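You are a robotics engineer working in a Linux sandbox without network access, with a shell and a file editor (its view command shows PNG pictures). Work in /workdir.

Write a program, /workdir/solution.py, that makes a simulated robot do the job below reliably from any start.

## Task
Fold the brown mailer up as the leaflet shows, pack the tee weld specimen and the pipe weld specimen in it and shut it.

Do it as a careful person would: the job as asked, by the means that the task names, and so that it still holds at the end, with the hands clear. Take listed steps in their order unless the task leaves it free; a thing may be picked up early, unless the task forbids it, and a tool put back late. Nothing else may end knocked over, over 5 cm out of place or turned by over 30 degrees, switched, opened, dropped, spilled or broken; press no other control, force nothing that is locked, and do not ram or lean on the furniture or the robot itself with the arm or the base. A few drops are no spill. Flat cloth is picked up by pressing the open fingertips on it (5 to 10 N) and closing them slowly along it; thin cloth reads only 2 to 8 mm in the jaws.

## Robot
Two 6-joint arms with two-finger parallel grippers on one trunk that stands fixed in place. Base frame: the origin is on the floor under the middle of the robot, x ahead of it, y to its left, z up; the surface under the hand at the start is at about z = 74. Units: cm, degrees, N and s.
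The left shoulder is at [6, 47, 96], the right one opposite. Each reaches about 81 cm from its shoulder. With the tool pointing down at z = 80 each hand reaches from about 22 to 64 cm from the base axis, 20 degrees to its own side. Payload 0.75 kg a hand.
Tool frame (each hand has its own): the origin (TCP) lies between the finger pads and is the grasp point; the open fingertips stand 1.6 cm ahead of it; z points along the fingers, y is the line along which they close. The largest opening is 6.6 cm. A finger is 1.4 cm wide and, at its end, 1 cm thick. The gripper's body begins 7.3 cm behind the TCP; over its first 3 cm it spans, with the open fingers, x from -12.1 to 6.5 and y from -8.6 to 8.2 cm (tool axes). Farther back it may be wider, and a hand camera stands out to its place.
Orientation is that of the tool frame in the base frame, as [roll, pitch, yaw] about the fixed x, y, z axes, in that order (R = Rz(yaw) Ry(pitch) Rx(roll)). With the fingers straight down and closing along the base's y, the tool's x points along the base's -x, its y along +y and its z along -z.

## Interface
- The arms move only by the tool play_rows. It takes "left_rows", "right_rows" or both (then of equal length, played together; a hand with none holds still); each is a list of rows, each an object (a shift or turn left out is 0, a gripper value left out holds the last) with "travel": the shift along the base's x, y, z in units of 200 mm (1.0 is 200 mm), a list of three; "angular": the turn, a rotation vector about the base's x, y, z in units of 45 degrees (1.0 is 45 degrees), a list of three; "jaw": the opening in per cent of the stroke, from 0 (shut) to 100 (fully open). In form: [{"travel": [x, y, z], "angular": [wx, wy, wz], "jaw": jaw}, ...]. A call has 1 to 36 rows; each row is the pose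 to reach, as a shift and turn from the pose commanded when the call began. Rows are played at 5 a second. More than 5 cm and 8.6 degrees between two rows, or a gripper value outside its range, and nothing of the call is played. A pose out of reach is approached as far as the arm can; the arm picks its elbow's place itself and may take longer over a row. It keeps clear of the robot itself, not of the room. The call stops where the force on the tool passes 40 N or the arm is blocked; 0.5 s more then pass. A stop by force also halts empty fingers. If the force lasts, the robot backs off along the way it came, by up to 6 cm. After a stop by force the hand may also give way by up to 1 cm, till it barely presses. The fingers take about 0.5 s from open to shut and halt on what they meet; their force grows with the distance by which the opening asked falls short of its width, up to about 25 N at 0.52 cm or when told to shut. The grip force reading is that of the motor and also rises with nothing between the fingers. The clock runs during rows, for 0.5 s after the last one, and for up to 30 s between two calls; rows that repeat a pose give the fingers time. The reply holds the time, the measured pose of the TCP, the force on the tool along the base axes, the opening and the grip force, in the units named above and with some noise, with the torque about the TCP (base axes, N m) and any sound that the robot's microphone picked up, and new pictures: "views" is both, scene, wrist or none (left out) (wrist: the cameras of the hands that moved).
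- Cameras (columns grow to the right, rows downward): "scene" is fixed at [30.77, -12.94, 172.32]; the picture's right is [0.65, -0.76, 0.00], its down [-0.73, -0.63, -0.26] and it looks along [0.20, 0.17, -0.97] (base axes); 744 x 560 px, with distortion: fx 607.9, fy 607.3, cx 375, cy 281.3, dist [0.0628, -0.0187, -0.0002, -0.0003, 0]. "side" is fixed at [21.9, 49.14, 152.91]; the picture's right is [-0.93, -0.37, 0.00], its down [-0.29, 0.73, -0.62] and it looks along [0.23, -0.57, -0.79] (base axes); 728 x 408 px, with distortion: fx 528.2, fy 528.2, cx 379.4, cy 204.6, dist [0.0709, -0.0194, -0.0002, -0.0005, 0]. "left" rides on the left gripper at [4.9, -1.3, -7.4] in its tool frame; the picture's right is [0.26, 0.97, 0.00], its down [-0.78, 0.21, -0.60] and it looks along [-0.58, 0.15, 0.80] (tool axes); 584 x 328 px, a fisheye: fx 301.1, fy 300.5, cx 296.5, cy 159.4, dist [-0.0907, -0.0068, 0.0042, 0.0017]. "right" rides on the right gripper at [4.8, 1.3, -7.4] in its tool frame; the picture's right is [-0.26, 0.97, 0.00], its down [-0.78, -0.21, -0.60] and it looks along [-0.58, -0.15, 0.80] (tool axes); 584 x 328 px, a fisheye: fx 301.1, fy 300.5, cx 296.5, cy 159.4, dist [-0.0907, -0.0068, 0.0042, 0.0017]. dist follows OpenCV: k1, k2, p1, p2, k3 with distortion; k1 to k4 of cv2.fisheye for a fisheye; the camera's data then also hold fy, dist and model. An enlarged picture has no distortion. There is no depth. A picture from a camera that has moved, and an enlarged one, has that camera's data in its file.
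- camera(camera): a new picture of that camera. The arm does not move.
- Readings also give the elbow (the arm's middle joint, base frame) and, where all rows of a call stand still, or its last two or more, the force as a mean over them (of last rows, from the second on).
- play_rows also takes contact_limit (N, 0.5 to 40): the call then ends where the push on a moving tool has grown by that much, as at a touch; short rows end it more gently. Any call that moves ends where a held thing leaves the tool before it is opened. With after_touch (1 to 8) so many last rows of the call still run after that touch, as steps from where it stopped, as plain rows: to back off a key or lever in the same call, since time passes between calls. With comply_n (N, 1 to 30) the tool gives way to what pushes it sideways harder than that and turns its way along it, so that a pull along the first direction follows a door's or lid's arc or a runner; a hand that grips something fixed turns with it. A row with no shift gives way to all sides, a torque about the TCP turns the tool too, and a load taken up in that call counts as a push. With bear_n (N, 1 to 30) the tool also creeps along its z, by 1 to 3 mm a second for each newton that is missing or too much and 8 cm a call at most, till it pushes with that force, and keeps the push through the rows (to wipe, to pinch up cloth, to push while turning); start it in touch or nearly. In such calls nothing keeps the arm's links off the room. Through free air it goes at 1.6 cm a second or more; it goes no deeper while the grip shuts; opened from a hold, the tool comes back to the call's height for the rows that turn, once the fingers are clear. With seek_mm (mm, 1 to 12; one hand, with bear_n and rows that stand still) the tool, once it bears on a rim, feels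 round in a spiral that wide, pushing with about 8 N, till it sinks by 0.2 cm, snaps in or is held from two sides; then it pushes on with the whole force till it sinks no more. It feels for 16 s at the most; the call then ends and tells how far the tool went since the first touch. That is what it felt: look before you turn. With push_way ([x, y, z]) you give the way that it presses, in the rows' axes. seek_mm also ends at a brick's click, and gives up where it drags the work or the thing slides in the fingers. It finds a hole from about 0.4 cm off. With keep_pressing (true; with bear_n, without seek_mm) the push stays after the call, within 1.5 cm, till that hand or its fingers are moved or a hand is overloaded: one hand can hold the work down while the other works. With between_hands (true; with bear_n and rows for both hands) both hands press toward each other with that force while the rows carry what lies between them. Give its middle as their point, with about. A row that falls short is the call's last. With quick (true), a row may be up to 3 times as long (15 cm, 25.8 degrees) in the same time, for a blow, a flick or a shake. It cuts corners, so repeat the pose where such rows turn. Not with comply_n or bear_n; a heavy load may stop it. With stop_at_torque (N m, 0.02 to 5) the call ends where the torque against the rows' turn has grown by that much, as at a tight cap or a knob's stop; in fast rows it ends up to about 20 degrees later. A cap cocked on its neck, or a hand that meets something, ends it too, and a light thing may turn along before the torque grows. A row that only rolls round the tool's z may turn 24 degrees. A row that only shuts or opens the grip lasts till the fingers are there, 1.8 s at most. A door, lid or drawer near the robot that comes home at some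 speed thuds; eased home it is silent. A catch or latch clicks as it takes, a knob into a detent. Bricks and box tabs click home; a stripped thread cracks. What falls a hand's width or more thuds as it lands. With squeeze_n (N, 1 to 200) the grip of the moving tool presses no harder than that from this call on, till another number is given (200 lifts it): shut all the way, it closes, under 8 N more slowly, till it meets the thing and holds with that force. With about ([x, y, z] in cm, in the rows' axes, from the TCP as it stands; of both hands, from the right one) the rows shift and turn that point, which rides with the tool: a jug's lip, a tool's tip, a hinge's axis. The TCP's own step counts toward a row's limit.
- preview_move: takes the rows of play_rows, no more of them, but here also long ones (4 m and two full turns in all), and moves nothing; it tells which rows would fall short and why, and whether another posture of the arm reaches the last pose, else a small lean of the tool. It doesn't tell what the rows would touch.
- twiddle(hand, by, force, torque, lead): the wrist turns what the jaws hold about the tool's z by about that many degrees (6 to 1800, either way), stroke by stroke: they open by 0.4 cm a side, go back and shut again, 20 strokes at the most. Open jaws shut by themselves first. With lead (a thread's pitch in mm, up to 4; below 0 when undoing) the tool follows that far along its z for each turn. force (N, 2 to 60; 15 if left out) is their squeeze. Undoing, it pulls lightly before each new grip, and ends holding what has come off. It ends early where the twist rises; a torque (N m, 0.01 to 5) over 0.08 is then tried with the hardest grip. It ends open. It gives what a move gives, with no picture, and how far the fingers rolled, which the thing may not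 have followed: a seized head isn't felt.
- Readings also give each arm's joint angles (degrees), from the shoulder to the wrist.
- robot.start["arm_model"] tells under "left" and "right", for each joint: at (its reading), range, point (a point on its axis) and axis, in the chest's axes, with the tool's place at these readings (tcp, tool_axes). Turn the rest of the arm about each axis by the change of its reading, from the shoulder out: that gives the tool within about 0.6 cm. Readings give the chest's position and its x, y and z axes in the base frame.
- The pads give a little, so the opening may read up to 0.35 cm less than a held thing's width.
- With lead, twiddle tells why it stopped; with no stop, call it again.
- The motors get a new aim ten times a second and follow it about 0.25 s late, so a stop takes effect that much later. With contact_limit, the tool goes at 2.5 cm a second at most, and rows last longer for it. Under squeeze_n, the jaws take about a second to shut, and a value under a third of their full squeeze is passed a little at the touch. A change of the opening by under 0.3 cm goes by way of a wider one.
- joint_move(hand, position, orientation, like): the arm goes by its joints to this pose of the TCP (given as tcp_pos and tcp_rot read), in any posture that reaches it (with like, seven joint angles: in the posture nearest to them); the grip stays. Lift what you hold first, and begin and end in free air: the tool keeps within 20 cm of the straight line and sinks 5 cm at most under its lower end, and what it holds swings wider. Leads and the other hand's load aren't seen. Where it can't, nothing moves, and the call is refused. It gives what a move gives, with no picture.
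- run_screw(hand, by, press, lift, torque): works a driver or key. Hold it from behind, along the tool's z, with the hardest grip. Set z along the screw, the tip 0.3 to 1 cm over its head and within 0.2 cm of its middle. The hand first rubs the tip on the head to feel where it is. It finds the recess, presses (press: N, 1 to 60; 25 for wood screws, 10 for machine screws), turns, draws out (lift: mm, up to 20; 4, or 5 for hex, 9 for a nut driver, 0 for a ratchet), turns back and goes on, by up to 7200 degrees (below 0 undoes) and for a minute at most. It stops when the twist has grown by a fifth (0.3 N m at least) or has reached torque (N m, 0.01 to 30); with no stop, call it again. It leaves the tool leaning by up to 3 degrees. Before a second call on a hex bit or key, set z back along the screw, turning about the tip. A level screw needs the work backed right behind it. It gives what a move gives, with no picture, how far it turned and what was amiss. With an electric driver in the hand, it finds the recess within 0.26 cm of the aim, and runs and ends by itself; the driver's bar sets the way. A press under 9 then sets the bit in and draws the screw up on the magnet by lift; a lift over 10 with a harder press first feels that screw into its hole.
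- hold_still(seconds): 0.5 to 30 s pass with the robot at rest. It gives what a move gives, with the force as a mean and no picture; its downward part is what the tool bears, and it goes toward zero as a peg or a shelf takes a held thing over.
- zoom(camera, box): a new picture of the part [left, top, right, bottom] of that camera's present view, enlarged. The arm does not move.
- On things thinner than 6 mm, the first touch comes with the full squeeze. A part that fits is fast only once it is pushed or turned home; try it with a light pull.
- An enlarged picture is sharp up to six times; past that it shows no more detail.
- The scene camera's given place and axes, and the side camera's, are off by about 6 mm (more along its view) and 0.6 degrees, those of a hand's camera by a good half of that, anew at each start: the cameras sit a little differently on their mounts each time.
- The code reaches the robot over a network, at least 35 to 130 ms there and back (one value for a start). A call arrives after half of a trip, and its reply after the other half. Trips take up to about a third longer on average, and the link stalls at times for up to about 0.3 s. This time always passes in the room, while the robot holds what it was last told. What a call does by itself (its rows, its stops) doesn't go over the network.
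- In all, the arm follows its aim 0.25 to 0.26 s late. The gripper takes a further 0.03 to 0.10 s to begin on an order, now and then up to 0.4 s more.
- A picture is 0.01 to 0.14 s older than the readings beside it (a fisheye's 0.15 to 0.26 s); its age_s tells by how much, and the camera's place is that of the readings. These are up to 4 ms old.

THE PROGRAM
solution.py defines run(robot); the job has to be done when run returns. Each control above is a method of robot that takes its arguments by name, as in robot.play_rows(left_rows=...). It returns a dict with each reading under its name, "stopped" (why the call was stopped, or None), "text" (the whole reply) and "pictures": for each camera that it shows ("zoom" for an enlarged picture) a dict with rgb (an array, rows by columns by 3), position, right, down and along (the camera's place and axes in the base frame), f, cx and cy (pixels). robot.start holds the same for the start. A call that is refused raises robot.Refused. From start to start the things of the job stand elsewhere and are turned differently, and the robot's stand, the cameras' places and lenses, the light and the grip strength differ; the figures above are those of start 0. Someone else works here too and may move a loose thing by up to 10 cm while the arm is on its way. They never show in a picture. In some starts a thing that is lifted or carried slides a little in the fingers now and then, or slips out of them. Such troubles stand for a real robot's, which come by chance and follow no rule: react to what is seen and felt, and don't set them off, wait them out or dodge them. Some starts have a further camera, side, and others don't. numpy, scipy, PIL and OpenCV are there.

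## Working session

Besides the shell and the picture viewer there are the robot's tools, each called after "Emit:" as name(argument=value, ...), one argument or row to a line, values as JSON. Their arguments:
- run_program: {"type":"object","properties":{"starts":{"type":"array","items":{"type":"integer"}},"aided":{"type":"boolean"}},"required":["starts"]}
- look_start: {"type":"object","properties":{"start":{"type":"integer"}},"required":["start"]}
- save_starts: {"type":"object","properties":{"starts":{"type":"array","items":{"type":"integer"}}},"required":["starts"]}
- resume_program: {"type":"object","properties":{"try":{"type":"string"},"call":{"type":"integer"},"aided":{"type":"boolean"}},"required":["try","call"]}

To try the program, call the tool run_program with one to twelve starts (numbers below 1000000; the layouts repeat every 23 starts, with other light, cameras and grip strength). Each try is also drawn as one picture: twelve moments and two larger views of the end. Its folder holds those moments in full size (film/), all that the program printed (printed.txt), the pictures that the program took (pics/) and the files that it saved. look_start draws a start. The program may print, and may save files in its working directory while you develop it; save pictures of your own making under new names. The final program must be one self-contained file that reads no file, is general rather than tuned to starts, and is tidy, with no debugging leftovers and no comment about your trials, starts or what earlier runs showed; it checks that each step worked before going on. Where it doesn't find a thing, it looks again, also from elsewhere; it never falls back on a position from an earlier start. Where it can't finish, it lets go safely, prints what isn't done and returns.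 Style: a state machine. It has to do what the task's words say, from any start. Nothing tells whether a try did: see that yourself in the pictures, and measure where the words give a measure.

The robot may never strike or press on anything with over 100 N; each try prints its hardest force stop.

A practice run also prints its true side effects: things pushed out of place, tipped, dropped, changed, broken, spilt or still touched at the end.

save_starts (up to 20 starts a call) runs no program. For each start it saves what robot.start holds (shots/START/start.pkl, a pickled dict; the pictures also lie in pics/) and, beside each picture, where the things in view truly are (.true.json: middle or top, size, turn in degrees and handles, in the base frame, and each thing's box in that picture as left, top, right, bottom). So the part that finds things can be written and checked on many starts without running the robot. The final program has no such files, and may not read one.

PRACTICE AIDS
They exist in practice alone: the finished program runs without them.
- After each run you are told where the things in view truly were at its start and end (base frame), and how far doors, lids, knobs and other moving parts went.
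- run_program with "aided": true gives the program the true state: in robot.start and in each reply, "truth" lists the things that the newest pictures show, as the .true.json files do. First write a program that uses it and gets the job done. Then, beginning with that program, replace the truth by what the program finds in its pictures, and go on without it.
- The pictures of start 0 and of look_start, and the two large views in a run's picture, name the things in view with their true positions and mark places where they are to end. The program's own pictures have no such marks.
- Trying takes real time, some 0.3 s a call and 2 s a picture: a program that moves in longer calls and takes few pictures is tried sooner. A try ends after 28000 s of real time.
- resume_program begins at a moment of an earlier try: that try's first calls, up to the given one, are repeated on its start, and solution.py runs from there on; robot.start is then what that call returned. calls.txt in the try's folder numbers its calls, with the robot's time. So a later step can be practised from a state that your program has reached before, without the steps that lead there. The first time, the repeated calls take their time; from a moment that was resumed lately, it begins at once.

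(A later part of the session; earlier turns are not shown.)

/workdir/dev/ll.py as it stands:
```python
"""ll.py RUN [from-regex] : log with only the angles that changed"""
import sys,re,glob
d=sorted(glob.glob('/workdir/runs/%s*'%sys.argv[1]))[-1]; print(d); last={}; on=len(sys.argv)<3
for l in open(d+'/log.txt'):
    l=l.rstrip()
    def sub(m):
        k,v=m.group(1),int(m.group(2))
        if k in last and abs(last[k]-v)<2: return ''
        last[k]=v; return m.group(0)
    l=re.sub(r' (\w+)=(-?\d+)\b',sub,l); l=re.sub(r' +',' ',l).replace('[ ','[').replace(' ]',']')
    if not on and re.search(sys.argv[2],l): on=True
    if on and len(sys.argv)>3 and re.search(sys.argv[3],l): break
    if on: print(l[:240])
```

```bash
cd /workdir && python3 dev/ll.py "" | grep -v "^== done" | sed 's/ tee(.*pipe(53.1, 17.1.*//'
```

```text
/workdir/runs/042_start14
wall held t467 #235 l[-21.88 -4.67 19.41] e[0.13 0.31 0.41] F[1 2 -3] g6.4 r[5.51 -5.2 3.12] e[0.01 0.09 -0.03] F[8 -5 4] g0.2 | (36.8, 0.3, 74.2, -91.0, 0) front=86 back=82 fearR=90 bearR=86 wingR=3 fearL=87 bearL=85
lifted t471 #237 l[-24.1 -1.88 1.56] e[0.07 0.12 0.08] F[1 1 3] g0.0 r[5.96 -5.15 3.78] e[-0.14 0.15 0.02] F[-9 7 -5] g0.2 | (36.8, 0.3, 75.8, -90.0, 10) outerR=9
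lowered t474 #239 l[-20.17 -2.07 1.22] e[-0. -0.07 0.04] F[-2 -4 4] g0.0 r[5.52 -5.27 3.17] e[0.02 0.02 0.02] F[9 -5 3] g0.2 | (36.8, 0.3, 74.2, -91.0, 0) outerL=9 topL=4 innerL=4
outerL 60 t478 #240 l[-15.84 -1.75 8.34] e[-0.27 0.25 -0.11] F[-3 1 -6] g0.0 | (36.8, 0.3, 74.2, -91.0, 0) outerL=51 topL=8 innerL=7
outerL 90 t482 #241 l[-10.73 -1.66 10.] e[-0.27 0.34 0.09] F[-7 -7 0] g0.0 | (36.7, 0.4, 74.2, -91.0, 1) fearL=89 bearL=88 outerL=84 topL=6 innerL=5
outerL 36 t486 #242 l[-18.54 -1.82 5.79] e[0.07 0.18 0.13] F[2 1 4] g0.0 | (36.8, 0.3, 74.2, -91.0, 0) fearL=87 bearL=85 outerL=39
side left t487 #243 l[-22.56 -1.86 5.63] e[0.06 0.14 -0.02] F[3 6 -9] g0.0 | (36.8, 0.3, 74.2, -91.0, 0)
wall left t490 #244 r[5.43 -5.29 14.11] e[-0.07 0.04 -0.03] F[-11 5 -5] g4.0 | (36.8, 0.3, 74.1, -91.0, 0)
LOOK #249 (36.8, 0.3, 74.1, -91.0, 0)
wall held t509 #253 l[-5.35 -5.3 3.17] e[0.15 -0. 0.02] F[-7 -5 2] g0.3 r[22.08 -4.68 19.23] e[-0.03 -0.08 0.23] F[-3 3 -1] g6.6 | (36.8, 0.3, 74.2, -91.0, 0)
straightened t515 #256 r[7.43 6.1 4.28] e[0.13 0.17 -0.05] F[-7 14 -9] g0.0 | (36.8, 0.2, 74.3, -92.0, 1) back=89
left it t517 #257 r[15.35 7.87 4.86] e[0.05 0.08 -0.06] F[-6 12 -10] g0.0 | (36.8, 0.3, 74.2, -91.0, 0) back=86
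lifted t520 #259 l[-5.97 -5.34 3.76] e[0.13 -0.04 0.] F[8 6 -6] g0.2 r[24.04 -1.81 1.57] e[-0.13 0.19 0.09] F[-1 6 -9] g0.0 | (36.8, 0.8, 75.3, -91.0, 7)
lowered t523 #261 l[-5.45 -5.01 3.34] e[0.05 0.28 0.2] F[-9 -5 5] g0.3 r[20.2 -2.24 1.22] e[0.03 -0.24 0.04] F[3 -5 5] g0.0 | (37.2, 0.6, 74.2, -90.0, 1) back=84 topR=6 innerR=5
outerR 60 t527 #262 r[15.79 -1.92 8.41] e[0.22 0.08 -0.04] F[1 0 -7] g0.0 | (37.1, 0.4, 74.3, -90.0, 1) outerR=53
outerR 90 t531 #263 r[10.6 -1.77 10.] e[0.15 0.23 0.09] F[9 -7 2] g0.0 | (37.1, 0.4, 74.4, -90.0, 2) bearR=88 outerR=84
roll 85 t537 #265 l[-5.36 -5.04 3.29] e[0.14 0.13 0.14] F[-5 -5 2] g0.3 r[8.22 -1.73 6.7] e[-0.04 0.17 0.28] F[8 -6 2] g5.0 | (37.0, 0.4, 74.2, -91.0, 0) front=88 bearR=90 outerR=90 topR=62 innerR=12
roll 148 t541 #266 r[7.79 -1.86 2.73] e[-0.21 0.12 0.2] F[8 -5 4] g3.9 | (37.0, 0.4, 74.2, -91.0, 0) topR=93 innerR=47
roll 168 t543 #267 r[8.43 -1.96 2.6] e[-0.24 0.04 0.25] F[3 0 4] g2.1 | (37.0, 0.4, 74.2, -91.0, 0) topR=95 innerR=66
roll 180 t544 #268 r[8.52 -1.97 2.69] e[-0.46 0.03 0.26] F[-11 7 -4] g1.8 | (37.0, 0.4, 74.2, -91.0, 0) topR=86 innerR=77
pinched t545 #269 r[8.66 -2.03 2.7] e[-0.32 -0.03 0.27] F[-13 7 -5] g1.9 | (36.9, 0.3, 74.2, -91.0, 0) innerR=79
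seated t547 #270 r[8.55 -1.87 2.03] e[-0.44 0.13 0.8] F[3 -2 13] g2.0 | (36.9, 0.4, 74.2, -91.0, 0)
squeezed t549 #271 r[8.95 -1.75 1.96] e[-0.04 0.25 0.73] F[7 -4 14] g0.8 | (37.0, 0.5, 74.1, -91.0, 0) topR=70 innerR=110
let go t552 #272 r[8.91 -3.17 9.08] e[-0.07 -0.06 -0.07] F[0 0 -7] g2.5 | (36.8, 0.2, 74.2, -91.0, 1) bearR=86 outerR=52 topR=52 innerR=58
wall left t558 #274 l[-5.46 -5.37 14.02] e[0.04 -0.04 -0.12] F[6 4 -5] g4.0 r[21.91 -4.44 19.19] e[-0.09 0.06 0.19] F[-5 6 -2] g6.4 | (36.8, 0.2, 74.1, -91.0, 0) front=85
LOOK #279 (36.8, 0.2, 74.1, -91.0, 0)
wall held t576 #283 l[-22.15 -4.61 19.17] e[-0.05 -0.11 0.17] F[3 4 -1] g6.5 r[5.43 -5.27 3.18] e[-0.07 0.03 0.03] F[7 -4 2] g0.2 | (36.9, 0.2, 74.2, -91.0, 0) topR=56 innerR=62
outerL 60 t584 #286 l[-15.72 -1.97 8.39] e[-0.15 0.03 -0.06] F[-1 0 -6] g0.0 | (36.9, 0.2, 74.2, -91.0, 0) outerL=56
outerL 90 t587 #287 l[-10.64 -1.65 10.] e[-0.19 0.35 0.09] F[-7 -7 0] g0.0 | (36.9, 0.3, 74.2, -91.0, 0) fearL=89 bearL=88 outerL=85 topL=4 innerL=3
roll 85 t594 #289 l[-8.3 -1.64 6.67] e[-0.05 0.25 0.25] F[-8 -5 4] g5.1 r[5.46 -5.03 3.17] e[-0.04 0.15 0.02] F[7 -3 2] g0.2 | (36.9, 0.2, 74.2, -91.0, 0) front=89 bearL=90 outerL=90 topL=63 innerL=12
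roll 148 t598 #290 l[-7.65 -1.88 2.73] e[0.35 0.1 0.21] F[-8 -6 4] g3.6 | (36.9, 0.2, 74.1, -91.0, 0) topL=94 innerL=49
roll 168 t600 #291 l[-8.3 -1.87 2.56] e[0.36 0.13 0.21] F[0 0 4] g2.1 | (36.9, 0.2, 74.1, -91.0, 0) topL=96 innerL=65
roll 180 t602 #292 l[-8.72 -1.84 2.72] e[0.27 0.16 0.29] F[7 6 -4] g1.1 | (37.0, 0.2, 74.1, -91.0, 0) topL=69 innerL=107
pinched t603 #293 l[-8.87 -1.8 2.72] e[0.12 0.2 0.29] F[7 6 -4] g0.9 | (37.0, 0.2, 74.2, -91.0, 0) innerL=110
 sound #294 heard: click []
seated t605 #294 l[-8.88 -1.69 1.83] e[0.11 0.31 0.6] F[-3 -2 11] g1.0 | (37.0, 0.2, 74.2, -91.0, 0) topL=85 innerL=95
squeezed t607 #295 l[-8.87 -1.68 1.81] e[0.12 0.32 0.58] F[-2 0 13] g0.9 | (37.0, 0.2, 74.2, -91.0, 0)
let go t609 #296 l[-8.89 -2.93 9.17] e[0.09 0.19 0.02] F[1 0 -6] g2.5 | (37.0, 0.2, 74.1, -91.0, 0)
wall left t615 #298 l[-21.93 -4.5 19.08] e[0.07 0. 0.08] F[5 7 0] g6.6 r[5.24 -5.39 14.2] e[-0.26 -0.06 0.06] F[-11 5 -4] g4.0 | (37.1, 0.2, 74.1, -91.0, 0) topR=52 innerR=58
LOOK #303 (37.1, 0.2, 74.1, -91.0, 0)
above t628 #305 l[-22.02 -4.85 19.1] e[-0.02 -0.05 0.1] F[3 4 -2] g6.6 r[16.58 17.78 3.31] e[0.05 0.06 0.01] F[-2 4 5] g6.6 | (37.1, 0.2, 74.1, -91.0, 0)
settled t629 #306 | (37.1, 0.2, 74.1, -91.0, 0)
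gripped tee 0 0.8 t632 #308 r[16.59 17.76 0.23] e[0.05 0.05 -0.07] F[-1 0 4] g0.7 | (37.1, 0.2, 74.1, -91.0, 0)
lifted t634 #309 r[16.6 17.72 8.98] e[0.07 0.01 -0.32] F[-5 6 -8] g0.7 | (37.1, 0.2, 74.1, -91.0, 0)
down t645 #313 r[3.24 0.12 1.45] e[0.04 -0.08 -0.03] F[12 -7 2] g0.7 | (37.1, 0.2, 74.1, -91.0, 0)
packed t649 #315 r[3.16 -1.71 10.44] e[-0.04 0.09 -0.04] F[0 0 -6] g1.8 | (37.1, 0.2, 74.1, -91.0, 0)
above t661 #318 l[-17.18 15.69 3.52] e[-0.08 0.07 0.02] F[2 3 4] g6.6 r[21.94 -4.54 19.2] e[-0.06 -0.04 0.2] F[-5 5 -1] g6.6 | (37.1, 0.2, 74.1, -91.0, 0)
settled t662 #319 | (37.1, 0.2, 74.1, -91.0, 0)
gripped pipe 16 4.2 t666 #321 l[-17.06 15.65 0.35] e[0.04 0.03 -0.15] F[-6 -11 5] g4.2 | (37.1, 0.2, 74.1, -91.0, 0) tee(37.8, -2.9, 75.1, 88.0, 0) pipe(52.9, 17.3, 74.8, 166.0, 0)
lifted t668 #322 l[-17.11 15.65 9.2] e[-0.01 0.02 -0.29] F[1 1 -7] g4.2 | (37.1, 0.2, 74.1, -91.0, 0) tee(37.8, -2.9, 75.1, 88.0, 0) pipe(52.8, 17.4, 83.7, 166.0, 1)
down t684 #327 l[-3.12 0.11 0.76] e[0.08 -0.09 -0.08] F[-9 -6 4] g4.2 | (37.1, 0.2, 74.1, -91.0, 0) tee(37.8, -2.9, 75.1, 88.0, 0) pipe(37.2, 3.5, 75.3, -61.0, 0)
packed t687 #329 l[-3.1 -1.63 9.82] e[0.1 0.17 -0.02] F[0 1 -7] g5.2 | (37.1, 0.2, 74.1, -91.0, 0) tee(37.8, -2.9, 75.1, 88.0, 0) pipe(37.2, 3.4, 75.1, -61.0, 0)
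LOOK #335 (37.1, 0.2, 74.1, -91.0, 0)
lid held t710 #344 l[-3.18 5.26 13.57] e[-0.18 0.01 -0.01] F[10 10 -1] g0.2 r[21.99 -4.57 19.32] e[-0.01 -0.07 0.32] F[0 1 1] g6.6 | (37.4, 0.2, 74.2, -91.0, 0) back=88 lid=5
wingR 45 t715 #347 r[12.18 4.1 12.02] e[0.53 0.77 0.15] F[0 10 -6] g0.0 | (37.2, 0.2, 74.2, -92.0, 1) wingR=30
wingR 90 t717 #348 r[9.25 2.36 11.92] e[0.23 0.43 0.11] F[-4 8 -7] g0.0 | (37.4, 0.4, 74.2, -91.0, 1) wingR=84 outerR=54 topR=56 innerR=61
wingR 125 t719 #349 r[7.44 2.69 11.8] e[0.43 0.3 -0.03] F[10 -7 4] g0.0 | (37.5, 0.4, 74.2, -91.0, 1) wingR=115
wingR 162 t720 #350 r[6.22 3.84 11.79] e[0.59 0.62 -0.08] F[11 -8 4] g0.0 | (38.0, 0.8, 74.2, -90.0, 1) wingR=143
held t727 #351 | (38.0, 0.8, 74.3, -90.0, 1)
wingR 80 t730 #352 r[9.64 1.9 11.85] e[-0.04 -0.14 0.05] F[4 -8 4] g0.0 | (37.7, 0.5, 74.3, -91.0, 1) wingR=86 outerR=50 innerR=63
let go t731 #353 r[19.89 0.25 14.21] e[-0.11 0.25 0.21] F[-4 7 -6] g0.0 | (37.7, 0.4, 74.3, -91.0, 1)
LOOK #359 (37.6, 0.4, 74.1, -90.0, 0) wingR=84
lid held t757 #367 l[-21.89 -4.62 19.15] e[-0.02 -0.01 0.15] F[2 4 -2] g6.6 r[3.13 5.11 13.63] e[0.13 0.09 0.03] F[2 -1 5] g0.2 | (37.7, 0.5, 74.2, -90.0, 0)
wingL 45 t762 #370 l[-12.25 3.85 12.04] e[-0.6 0.75 0.15] F[1 10 -6] g0.0 | (37.6, 0.5, 74.1, -89.0, 0) wingL=30
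wingL 90 t764 #371 l[-9.36 2.19 11.95] e[-0.34 0.48 0.14] F[2 8 -6] g0.0 | (37.7, 0.4, 74.1, -90.0, 0) wingL=82
wingL 125 t766 #372 l[-7.34 2.46 11.89] e[-0.33 0.29 0.05] F[-7 -6 4] g0.0 | (37.7, 0.4, 74.1, -90.0, 0) wingL=117
wingL 162 t767 #373 l[-6.25 3.52 11.86] e[-0.62 0.52 -0.03] F[-9 -7 4] g0.0 | (38.0, 0.3, 74.1, -91.0, 0) wingL=148
held t774 #374 | (38.0, 0.3, 74.1, -91.0, 0)
wingL 80 t777 #375 l[-9.65 1.87 11.85] e[0.02 0.05 0.03] F[-4 -6 4] g0.0 | (38.0, 0.3, 74.1, -91.0, 0) wingL=88
let go t778 #376 l[-19.93 0.18 14.12] e[0.07 0.18 0.12] F[3 9 -6] g0.0 | (38.0, 0.3, 74.1, -91.0, 0)
LOOK #382 (38.0, 0.3, 74.1, -91.0, 0)
backed t803 #389 l[-7.46 6.54 4.17] e[-0.16 0.16 -0.05] F[7 16 -10] g0.0 r[0.76 7.81 20.75] e[0.03 -0.09 0.3] F[-3 2 4] g0.0 | (38.0, 0.3, 74.1, -91.0, 0)
tuck [(20.0), (3.0)] t805 #390 r[-0.69 1.78 20.04] e[0.23 0.38 0.28] F[19 -8 -3] g0.0 | (36.4, 0.8, 74.2, -86.0, 0) back=91 lid=9 tuck=2
tuck [(50.0), (8.0)] t808 #391 r[-2.95 -3.44 17.73] e[0.55 1.78 2.24] F[-14 9 12] g0.0 | (32.3, 2.2, 74.1, -79.0, 0) lid=15 innerR=71
!! #392 stopped in row 7 (right hand): the force on the tool passed its limit at 45 N (the readings are from after the stop); the commanded pose is now the measured one []
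 {'left_ft_force': [2.2, -1.6, -1.0], 'left_torque': [-0.01, 0.08, -0.07], 'left_gripper_force': 23.9, 'left_joint angles': [25.1, 61.9, 0.0, 63.7, 65.2, 81.8, -104.1], 'right_ft_force': [2.8, 5.0, 9.3], 'right_torque': [0.04, 0.0, 0.01], '
^^^^^^^^^^^^^^^^^^^^^^^^^^^^^^^^^^^^^^^^^^^^^^^^^^^^^^^^^^^^^^^^^^^^^^^^^^^^^^^^^^^^^^^^^^^
 File "solution.py", line 414, in go
 return self.move({arm: path}, **options)
 ~~~~~~~~~^^^^^^^^^^^^^^^^^^^^^^^^
 File "solution.py", line 411, in move
 return self.follow(self.plan(paths, speed), hold, **options)
 ~~~~~~~~~~~^^^^^^^^^^^^^^^^^^^^^^^^^^^^^^^^^^^^^^^^^^
 File "solution.py", line 426, in follow
 return self.play(steps, **options)
 ~~~~~~~~~^^^^^^^^^^^^^^^^^^
 File "solution.py", line 1370, in play
 return super().play(steps, **k)
 ~~~~~~~~~~~~^^^^^^^^^^^^
 File "solution.py", line 461, in play
 raise Trouble(stopped or 'a pose was out of reach')
<run_path>.Trouble: stopped in row 7 (right hand): the force on the tool passed its limit at 45 N (the readings are from after the stop); the commanded pose is now the measured one
```

```bash
cd /workdir; ls; ls dev; wc -l dev/*.py
```

```text
dev
pics
runs
shots
solution.py
start0
w
arm.py
cal.py
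cal2.py
cal3.py
cal4.py
cal5.py
cali.py
clear.py
dbg.py
dj.py
e1.py
e2.py
e3.py
e4.py
geo.py
grip.py
items.py
l.sh
lay.py
lib0.py
ll.py
mk.py
mk.sh
mock.py
mont.py
reach.py
room.py
search.py
see.py
t_cal.py
t_find.py
t_grip.py
t_lag.py
t_look.py
task.py
task2.py
task3.py
task4.py
   277 dev/arm.py
    56 dev/cal.py
    46 dev/cal2.py
    36 dev/cal3.py
    33 dev/cal4.py
    24 dev/cal5.py
    71 dev/cali.py
    39 dev/clear.py
    23 dev/dbg.py
    97 dev/dj.py
    20 dev/e1.py
    21 dev/e2.py
    20 dev/e3.py
    25 dev/e4.py
   211 dev/geo.py
    14 dev/grip.py
    21 dev/items.py
    15 dev/lay.py
   109 dev/lib0.py
    13 dev/ll.py
    12 dev/mk.py
    56 dev/mock.py
    17 dev/mont.py
    13 dev/reach.py
    38 dev/room.py
    58 dev/search.py
   132 dev/see.py
    24 dev/t_cal.py
     9 dev/t_find.py
    15 dev/t_grip.py
    16 dev/t_lag.py
     5 dev/t_look.py
   198 dev/task.py
   136 dev/task2.py
   124 dev/task3.py
   120 dev/task4.py
  2144 total
```

```bash
cd /workdir; cat dev/geo.py dev/arm.py
```

```text
import re
import cv2
import numpy as np
from scipy.optimize import least_squares
from scipy.spatial.transform import Rotation

HANDS = ('left', 'right')
TABLE = 74.0
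EYE = np.eye(3)
X, Y, Z = EYE


# ---------------------------------------------------------------- geometry

def vec(*a):
    return np.array(a, float)


def unit(v):
    v = np.asarray(v, float)
    return v / np.linalg.norm(v)


def rot(axis, degrees):
    """Rotation about a unit axis."""
    x, y, z = axis
    K = np.array([[0, -z, y], [z, 0, -x], [-y, x, 0]])
    a = np.radians(degrees)
    return EYE + np.sin(a) * K + (1 - np.cos(a)) * (K @ K)


def rot_of(v):
    return Rotation.from_rotvec(v).as_matrix()


def rotvec(R):
    return Rotation.from_matrix(R).as_rotvec()


def from_euler(angles):
    return Rotation.from_euler('xyz', angles, degrees=True).as_matrix()


def sind(a):
    return np.sin(np.radians(a))


def cosd(a):
    return np.cos(np.radians(a))


def wrap(a):
    return (a + 180.0) % 360.0 - 180.0


class View:
    """A picture with its camera; the pose (position, axes) may be corrected."""

    def __init__(self, picture):
        self.rgb = picture['rgb']
        self.h, self.w = self.rgb.shape[:2]
        self.position = vec(*picture['position'])
        axes = np.array([picture['right'], picture['down'], picture['along']], float).T
        u, _, vt = np.linalg.svd(axes)
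        self.axes = u @ vt
        self.f = vec(picture['f'], picture.get('fy') or picture['f'])
        self.c = vec(picture['cx'], picture['cy'])
        self.fisheye = picture.get('model') == 'fisheye'
        self.dist = picture.get('dist')

    def pixels(self, d):
        """Pixels of points given in the camera's axes."""
        k = self.dist
        if self.fisheye:
            r = np.maximum(np.hypot(d[..., 0], d[..., 1]), 1e-9)
            t = np.minimum(np.arctan2(r, d[..., 2]), 1.7)
            t2 = t * t
            s = t * (1 + t2 * (k[0] + t2 * (k[1] + t2 * (k[2] + t2 * k[3])))) / r
        else:
            s = 1 / np.maximum(d[..., 2], 0.5)
            if k is not None:
                r2 = np.minimum((d[..., 0] ** 2 + d[..., 1] ** 2) * s * s, 1.5)
                s = s * (1 + r2 * (k[0] + r2 * (k[1] + r2 * k[4])))
        return self.c + self.f * d[..., :2] * s[..., None]

    def project(self, points):
        return self.pixels((np.asarray(points, float) - self.position) @ self.axes)

    def rays(self, pixels):
        """Unit directions, in the base frame, of the rays through pixels."""
        m = (np.asarray(pixels, float) - self.c) / self.f
        rd = np.maximum(np.linalg.norm(m, axis=-1), 1e-9)
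        k, r = self.dist, rd
        for _ in range(8 if k is not None else 0):
            r2 = r * r
            last = r2 * (k[2] + r2 * k[3]) if self.fisheye else r2 * k[4]
            r = rd / (1 + r2 * (k[0] + r2 * (k[1] + last)))
        t = r if self.fisheye else np.arctan(r)
        d = np.concatenate([m * (np.sin(t) / rd)[..., None], np.cos(t)[..., None]], -1)
        return d @ self.axes.T

    def on_plane(self, pixels, z):
        d = self.rays(pixels)
        return self.position + d * ((z - self.position[2]) / np.minimum(d[..., 2], -1e-3))[..., None]

    def inside(self, pixels, margin=0):
        return ((pixels[..., 0] >= margin) & (pixels[..., 0] <= self.w - 1 - margin)
                & (pixels[..., 1] >= margin) & (pixels[..., 1] <= self.h - 1 - margin))


def sample(image, pixels):
    p = np.asarray(pixels, np.float32)
    flat = p.reshape(-1, p.shape[-2], 2) if p.ndim > 2 else p[None]
    out = cv2.remap(image, flat[..., 0], flat[..., 1], cv2.INTER_LINEAR, borderMode=cv2.BORDER_REPLICATE)
    return out.reshape(p.shape[:-1] + image.shape[2:])


# ---------------------------------------------------------------- the mailer's blank
# Box frame: origin on the table under the floor's middle, x along the floor's long side, y toward the lid.

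CARD = 0.3
HALF_X, HALF_Y, WALL, LID = 9.34, 5.14, 5.9, 9.96
EAR_X, WING_X = 9.0, 8.21
SIDES = (('R', 1), ('L', -1))


def make_panels():
    """name -> (parent, hinge point, hinge axis, outline); a positive angle folds up and inward."""
    def both(half):
        return half + [(-x, y) for x, y in half[::-1]]

    def arc(cx, cy, r, a0, a1, n):
        return [(cx + r * cosd(a), cy + r * sind(a)) for a in np.linspace(a0, a1, n)]

    panels = {
        'floor': (None, None, None, both([(9.34, -5.14), (9.34, 5.14)])),
        'front': ('floor', (0, -5.14), -X, [(-9.0, -5.14), (-9.0, -11.0)] + arc(0, -11.0, 1.1, 180, 0, 5)
                  + [(9.0, -11.0), (9.0, -5.14)]),
        'back': ('floor', (0, 5.14), X, both([(9.0, 5.14), (9.0, 11.04)])),
        'lid': ('back', (0, 11.04), X, both([(8.21, 11.04), (8.21, 21.0)])),
        'tuck': ('lid', (0, 21.0), X, both([(7.74, 21.0)] + arc(5.54, 23.97, 2.2, 0, 90, 4))),
    }
    ear = [(9.0, 5.47), (13.3, 5.47), (13.72, 5.9), (13.72, 9.22), (11.25, 10.66), (9.0, 10.83)]
    wing = [(8.21, 11.33), (9.05, 11.43), (9.87, 11.78), (10.5, 12.2), (11.6, 13.25), (12.42, 14.3),
            (13.15, 15.52), (13.15, 18.48), (8.21, 20.33)]
    inner = [(15.89, -4.83), (21.6, -4.53), (21.6, -1.0), (21.9, -0.75), (21.9, 0.75), (21.6, 1.0),
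             (21.6, 4.53), (15.89, 4.83)]
    for name, s in SIDES:
        def side(parent, x, outline, flip=1):
            return parent, (s * x, 0), -s * Y, [(s * a, flip * b) for a, b in outline][::s * flip]
        panels['fear' + name] = side('front', 9.0, ear, -1)
        panels['bear' + name] = side('back', 9.0, ear)
        panels['wing' + name] = side('lid', 8.21, wing)
        panels['outer' + name] = side('floor', 9.34, [(9.34, -5.28), (15.23, -5.28), (15.23, 5.28), (9.34, 5.28)])
        panels['top' + name] = side('outer' + name, 15.23, [(15.23, -4.87), (15.89, -4.87), (15.89, 4.87), (15.23, 4.87)])
        panels['inner' + name] = side('top' + name, 15.89, inner)
    return panels


PANELS = make_panels()
NAMES = list(PANELS)
MID = CARD / 2


def placements(angles):
    """name -> (R, t) that take a panel's flat coordinates to the box frame."""
    out = {}
    for name, (parent, point, axis, _) in PANELS.items():
        if parent is None:
            out[name] = (EYE, vec(0, 0, MID))
            continue
        Rp, tp = out[parent]
        R = rot(axis, angles.get(name, 0.0))
        p = vec(*point, 0)
        out[name] = (Rp @ R, tp + Rp @ (p - R @ p))
    return out


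def edge_points(outline, spacing):
    """Points along an outline with their outward normals."""
    points, normals = [], []
    poly = np.array(outline, float)
    for a, b in zip(poly, np.roll(poly, -1, 0)):
        length = np.linalg.norm(b - a)
        n = max(1, int(round(length / spacing)))
        d = (b - a) / length
        for f in (np.arange(n) + 0.5) / n:
            points.append([*(a + (b - a) * f), 0])
            normals.append([d[1], -d[0], 0])
    return np.array(points), np.array(normals)


def within(outline, points):
    """Which of the plane's points lie inside an outline."""
    a = np.array(outline, float)
    b = np.roll(a, -1, 0)
    x, y = points[:, :1], points[:, 1:2]
    crosses = (a[:, 1] > y) != (b[:, 1] > y)
    at = a[:, 0] + (y - a[:, 1]) * (b[:, 0] - a[:, 0]) / np.where(b[:, 1] == a[:, 1], 1e-9, b[:, 1] - a[:, 1])
    return (crosses & (x < at)).sum(1) % 2 == 1


def flat_rim(spacing):
    """The flat blank's outer edge: points and normals."""
    parts = [edge_points(p[3], spacing) for p in PANELS.values()]
    points, normals = (np.concatenate(a) for a in zip(*parts))
    free = np.ones(len(points), bool)
    for panel in PANELS.values():
        for d in (0.1, 0.5, 0.9):
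            free &= ~within(panel[3], points + d * normals)
    return points[free], normals[free]


# ---------------------------------------------------------------- arms
# A hand's pose is (tip, R): the point between the fingers' ends and the tool's axes, both as they truly are.

JOINTS = [0, 1, 3, 4, 5, 6]
HOME = vec(55, 20, 75, 0, 85, 55)
TIP = 1.6
STROKE = 6.6
DOWN = np.diag([-1.0, 1.0, -1.0])


class Trouble(Exception):
    """A step could not be carried out as planned."""


class Arm:
    """Kinematics of one arm, with the errors of its readings and of its servos."""

    def __init__(self, name, start):
        self.name = name
        self.side = 1 if name == 'left' else -1
        model = start['arm_model'][name]
        origin, axes = vec(*start['chest position']), np.array(start['chest axes'], float).T
        self.axes = np.array([unit(axes @ model['axis'][j]) for j in JOINTS])
        self.points = np.array([origin + axes @ model['point'][j] for j in JOINTS])
        self.q0 = vec(*model['at'])[JOINTS]
        self.low, self.high = np.array(model['range'], float)[JOINTS].T
        u, _, vt = np.linalg.svd(axes @ np.array(model['tool_axes'], float).T)
        self.R0 = u @ vt
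        self.tip0 = origin + axes @ model['tcp'] + TIP * self.R0[:, 2]
        self.offset = np.zeros(6)                   # true minus read joint angles
        self.mount = np.zeros(6)                    # error of the hand camera's place, tool axes
        self.lift = 0.0                             # error of the tip's height, as felt on the table
        self.way = np.zeros(6)                      # the way each joint last turned
        self.trim = np.zeros(6)                     # what the servo model leaves over, here and now
        self.jaw = STROKE
        self.take(start)
        self.order = self.read
        self.rest_here()

    def take(self, reply):
        R = from_euler(reply[self.name + '_tcp_rot'])
        self.read = (vec(*reply[self.name + '_tcp_pos']) + TIP * R[:, 2], R)
        self.q = vec(*reply[self.name + '_joint angles'])[JOINTS]
        self.gap = reply[self.name + '_finger_gap']

    def rest_here(self):
        self.aim_q = self.q + self.offset
        self.aim = self.pose()

    def chain(self, q):
        """Tip, tool axes, and each joint's axis and a point on it."""
        R, t = EYE, np.zeros(3)
        axes, points = np.empty((6, 3)), np.empty((6, 3))
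        for j in range(6):
            axes[j], points[j] = R @ self.axes[j], R @ self.points[j] + t
            R = R @ rot(self.axes[j], q[j] - self.q0[j])
            t = points[j] - R @ self.points[j]
        return R @ self.tip0 + t, R @ self.R0, axes, points

    def correction(self, q, offset):
        """The rigid move (R, t) that takes a read place of the hand to the true one."""
        p0, R0 = self.chain(q)[:2]
        p1, R1 = self.chain(q + offset)[:2]
        D = R1 @ R0.T
        return D, p1 - D @ p0

    def pose(self):
        D, t = self.correction(self.q, self.offset)
        return D @ self.read[0] + t + self.lift * Z, D @ self.read[1]

    def solve(self, tip, R, seed=None, margin=1.0):
        """True joint angles for a pose, or None where it is out of reach."""
        q = (self.aim_q if seed is None else seed).copy()
        for _ in range(40):
            p, Rq, axes, points = self.chain(q)
            error = np.r_[tip - self.lift * Z - p, 15 * rotvec(R @ Rq.T)]
            if np.abs(error).max() < 0.003:
                if seed is HOME:
                    q[3:] = wrap(q[3:] if q[4] > 0 else q[3:] * (1, -1, 1) + (180, 0, 180))
                    return self.solve(tip, R, q, margin)
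                read = q - self.offset
                ok = np.all(read > self.low + margin) and np.all(read < self.high - margin) and read[2] > 20
                return q if ok else None
            J = np.r_[np.cross(axes, p - points).T, 15 * axes.T]
            step = np.degrees(np.linalg.solve(J.T @ J + 0.05 * np.eye(6), J.T @ error))
            q += step * min(1, 20 / np.abs(step).max())
        return None

    def weight(self, q):
        """Rough torque of the arm's own weight about each joint, N m."""
        p, R, axes, points = self.chain(q)
        masses = ((0.8, (points[1] + points[2]) / 2, 1), (0.45, (points[2] + points[3]) / 2, 2),
                  (0.4, (points[3] + points[4]) / 2, 3), (0.7, p + R @ vec(-1, 0, -11.6), 5))
        torque = np.zeros(6)
        for m, centre, last in masses:
            n = last + 1
            torque[:n] += (axes[:n] * np.cross(centre - points[:n], -0.098 * m * Z)).sum(1)
        return torque

    def order_for(self, q, way):
        """The pose to command so that the joints truly come to rest at q."""
        load = self.weight(q)
        sag = vec(0, 0.43, 0, 0, 0, 0) + vec(0, 0.09, 0.17, 0.15, 0.3, 0) * load
        friction = vec(0.1, 0.03, 0, 0.05, 0.1, 0.12) + vec(0, 0.1, 0.11, 0.2, 0.2, 0) * np.abs(load)
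        return self.chain(q - self.offset - sag + friction * way + self.trim)[:2]

    def error(self):
        return self.pose()[0] - self.aim[0]

    def between(self, a, b, f):
        """The stop a share f along a leg: the tip goes straight and the wrist's joints turn evenly."""
        tip, jaw, q = (a[i] + f * (b[i] - a[i]) for i in (0, 2, 3))
        for _ in range(12):
            p, R, axes, points = self.chain(q)
            error = tip - self.lift * Z - p
            if np.abs(error).max() < 0.003:
                return tip, R, jaw, q
            q[:3] += np.clip(np.degrees(np.linalg.solve(np.cross(axes[:3], p - points[:3]).T, error)), -10, 10)
        raise Trouble('the %s hand cannot pass %s' % (self.name, np.round(tip, 1)))


class Body:
    """Both arms and the cameras."""

    def __init__(self, robot):
        self.robot = robot
        self.reply = robot.start
        self.arms = {h: Arm(h, robot.start) for h in HANDS}
        self.left, self.right = self.arms['left'], self.arms['right']

    def take(self, reply):
        self.reply = reply
        for arm in self.arms.values():
            arm.take(reply)
        return reply

    def send(self, arm, q):
        """Sends an arm to joint angles; this also fixes the commanded pose anew."""
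        arm.trim[:] = 0
        p, R = arm.order = arm.order_for(q, arm.way)
        arm.aim_q, tip = q, arm.chain(q)
        arm.aim = (tip[0] + arm.lift * Z, tip[1])
        self.take(self.robot.joint_move(
            hand=arm.name, position=(p - TIP * R[:, 2]).tolist(), like=np.insert(q - arm.offset, 2, 0).tolist(),
            orientation=Rotation.from_matrix(R).as_euler('xyz', degrees=True).tolist()))

    def recover(self, arm):
        """After a stop, tells an arm to stay where it is."""
        arm.way = np.zeros(6)
        try:
            self.send(arm, arm.q + arm.offset)
        except self.robot.Refused:
            arm.order = arm.read
            arm.rest_here()

    def jump(self, arm, tip, R):
        """Goes by the joints to a pose in free air."""
        q = arm.solve(tip, R, HOME)
        if q is None:
            raise Trouble('the %s hand cannot reach its place' % arm.name)
        arm.way = np.sign(q - arm.aim_q)
        self.send(arm, q)
        if self.reply['stopped']:
            self.recover(arm)
            raise Trouble('the %s arm was stopped on its way' % arm.name)

    def plan(self, paths, speed=None):
        """The stops (tip, R, jaw, joints) along waypoints (tip, R, jaw), in which None keeps the last value.

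        paths: arm -> waypoints. Without a speed it is a move through free air, on which the wrist may unwind.
        """
        keys = {}
        for arm, path in paths.items():
            keys[arm] = [(*arm.aim, arm.jaw, arm.aim_q)]
            for point in path:
                last = keys[arm][-1]
                tip, R, jaw = (old if new is None else new for new, old in zip((*point, None, None), last[:3]))
                q = arm.solve(tip, R, last[3] if speed else HOME)
                if q is None:
                    raise Trouble('the %s hand cannot reach %s' % (arm.name, np.round(tip, 1)))
                keys[arm].append((tip, R, jaw, q))
        speed = speed or 16.0
        stops = {arm: [] for arm in keys}
        for i in range(1, max(len(k) for k in keys.values())):
            ends = {arm: [k[min(j, len(k) - 1)] for j in (i - 1, i)] for arm, k in keys.items()}
            need = 1
            for arm, (a, b) in ends.items():
                axes = [arm.chain(a[3] + f * (b[3] - a[3]))[1] for f in np.linspace(0, 1, 7)]
                turn = 6 * max(np.degrees(np.linalg.norm(rotvec(B @ A.T))) for A, B in zip(axes, axes[1:]))
                need = max(need, np.linalg.norm(b[0] - a[0]) / (speed / 5), abs(b[2] - a[2]) / (speed / 4),
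                           turn / min(speed / 2, 7.0), np.abs(b[3] - a[3]).max() / 9)
            n = int(np.ceil(need - 1e-6))
            for arm, (a, b) in ends.items():
                stops[arm] += [arm.between(a, b, (k + 1) / n) for k in range(n)]
        return stops

    def move(self, paths, speed=None, hold=0, **options):
        return self.follow(self.plan(paths, speed), hold, **options)

    def go(self, arm, *path, **options):
        return self.move({arm: path}, **options)

    def follow(self, stops, hold=0, **options):
        steps, count = {}, max(map(len, stops.values())) + hold
        for arm, row in stops.items():
            if np.linalg.norm(row[-1][0] - arm.aim[0]) > 12:
                arm.trim[:] = 0
            way, turned, steps[arm] = arm.way, arm.aim_q, []
            for tip, R, jaw, q in row + row[-1:] * (count - len(row)):
                moved = np.abs(q - turned) > 0.05
                way, turned = np.where(moved, np.sign(q - turned), way), np.where(moved, q, turned)
                steps[arm].append((arm.order_for(q, way), jaw, (tip, R), q, way))
        return self.play(steps, **options)

    def creep(self, arm, shift, rows):
        """Shifts a hand slowly and evenly, taking up the joints' friction on the way."""
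        (tip, R), q0, way0 = arm.aim, arm.aim_q, arm.way
        q = arm.solve(tip + shift, R)
        if q is None:
            raise Trouble('the %s hand cannot reach %s' % (arm.name, np.round(tip + shift, 1)))
        way = np.where(np.abs(q - q0) > 0.05, np.sign(q - q0), way0)
        return self.play({arm: [(arm.order_for(q0 + f * (q - q0), way0 + f * (way - way0)), arm.jaw,
                                 (tip + f * shift, R), q0 + f * (q - q0), way) for f in np.linspace(0, 1, rows + 1)[1:]]})

    def play(self, steps, carrying=False, **options):
        """Plays the steps. Card that slides in the fingers stops a call; that matters only when carrying."""
        count, done, slips = len(next(iter(steps.values()))), 0, 0
        while done < count:
            size = int(np.ceil((count - done) / np.ceil((count - done) / 36)))
            rows = {}
            for arm, part in steps.items():
                p0, R0 = arm.order
                rows[arm.name + '_rows'] = [
                    dict(travel=((p - TIP * R[:, 2] - p0 + TIP * R0[:, 2]) / 20).tolist(),
                         angular=(np.degrees(rotvec(R @ R0.T)) / 45).tolist(),
                         jaw=float(np.clip(100 * jaw / STROKE, 0, 100))) for (p, R), jaw, *_ in part[done:done + size]]
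            reply = self.take(self.robot.play_rows(**rows, **options))
            stopped = reply['stopped']
            row = re.search(r'row (\d+)', stopped or '')
            done += min(int(row.group(1)), size) if row else size
            for arm, part in steps.items():
                arm.order, arm.jaw, arm.aim, arm.aim_q, arm.way = part[done - 1]
            if stopped or 'out of reach' in reply['text']:
                for arm in steps:
                    self.recover(arm)
                slips += 1
                if carrying or slips > 4 or 'left the tool' not in (stopped or ''):
                    raise Trouble(stopped or 'a pose was out of reach')
                done -= 1
        return self.reply

    def settle(self, *arms, within=0.12):
        """In free air, corrects what the servos fall short of their aim."""
        self.wait()
        for _ in range(3):
            steps = {}
            for arm in arms:
                q = arm.solve(*arm.pose(), margin=-5)
                if q is None or np.linalg.norm(arm.error()) < within:
                    continue
                short = np.clip(arm.aim_q - q, -0.7, 0.7)
                short[np.abs(short) < 0.06] = 0
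                arm.trim += 0.8 * short
                way = np.where(short != 0, np.sign(short), arm.way)
                steps[arm] = [(arm.order_for(arm.aim_q, way), arm.jaw, arm.aim, arm.aim_q, way)] * 3
            if not steps:
                break
            self.play(steps)

    def wait(self, seconds=0.5):
        self.take(self.robot.hold_still(seconds=seconds))

    def picture(self, camera):
        self.seen = self.robot.camera(camera=camera)
        return self.seen['pictures'][camera]
```

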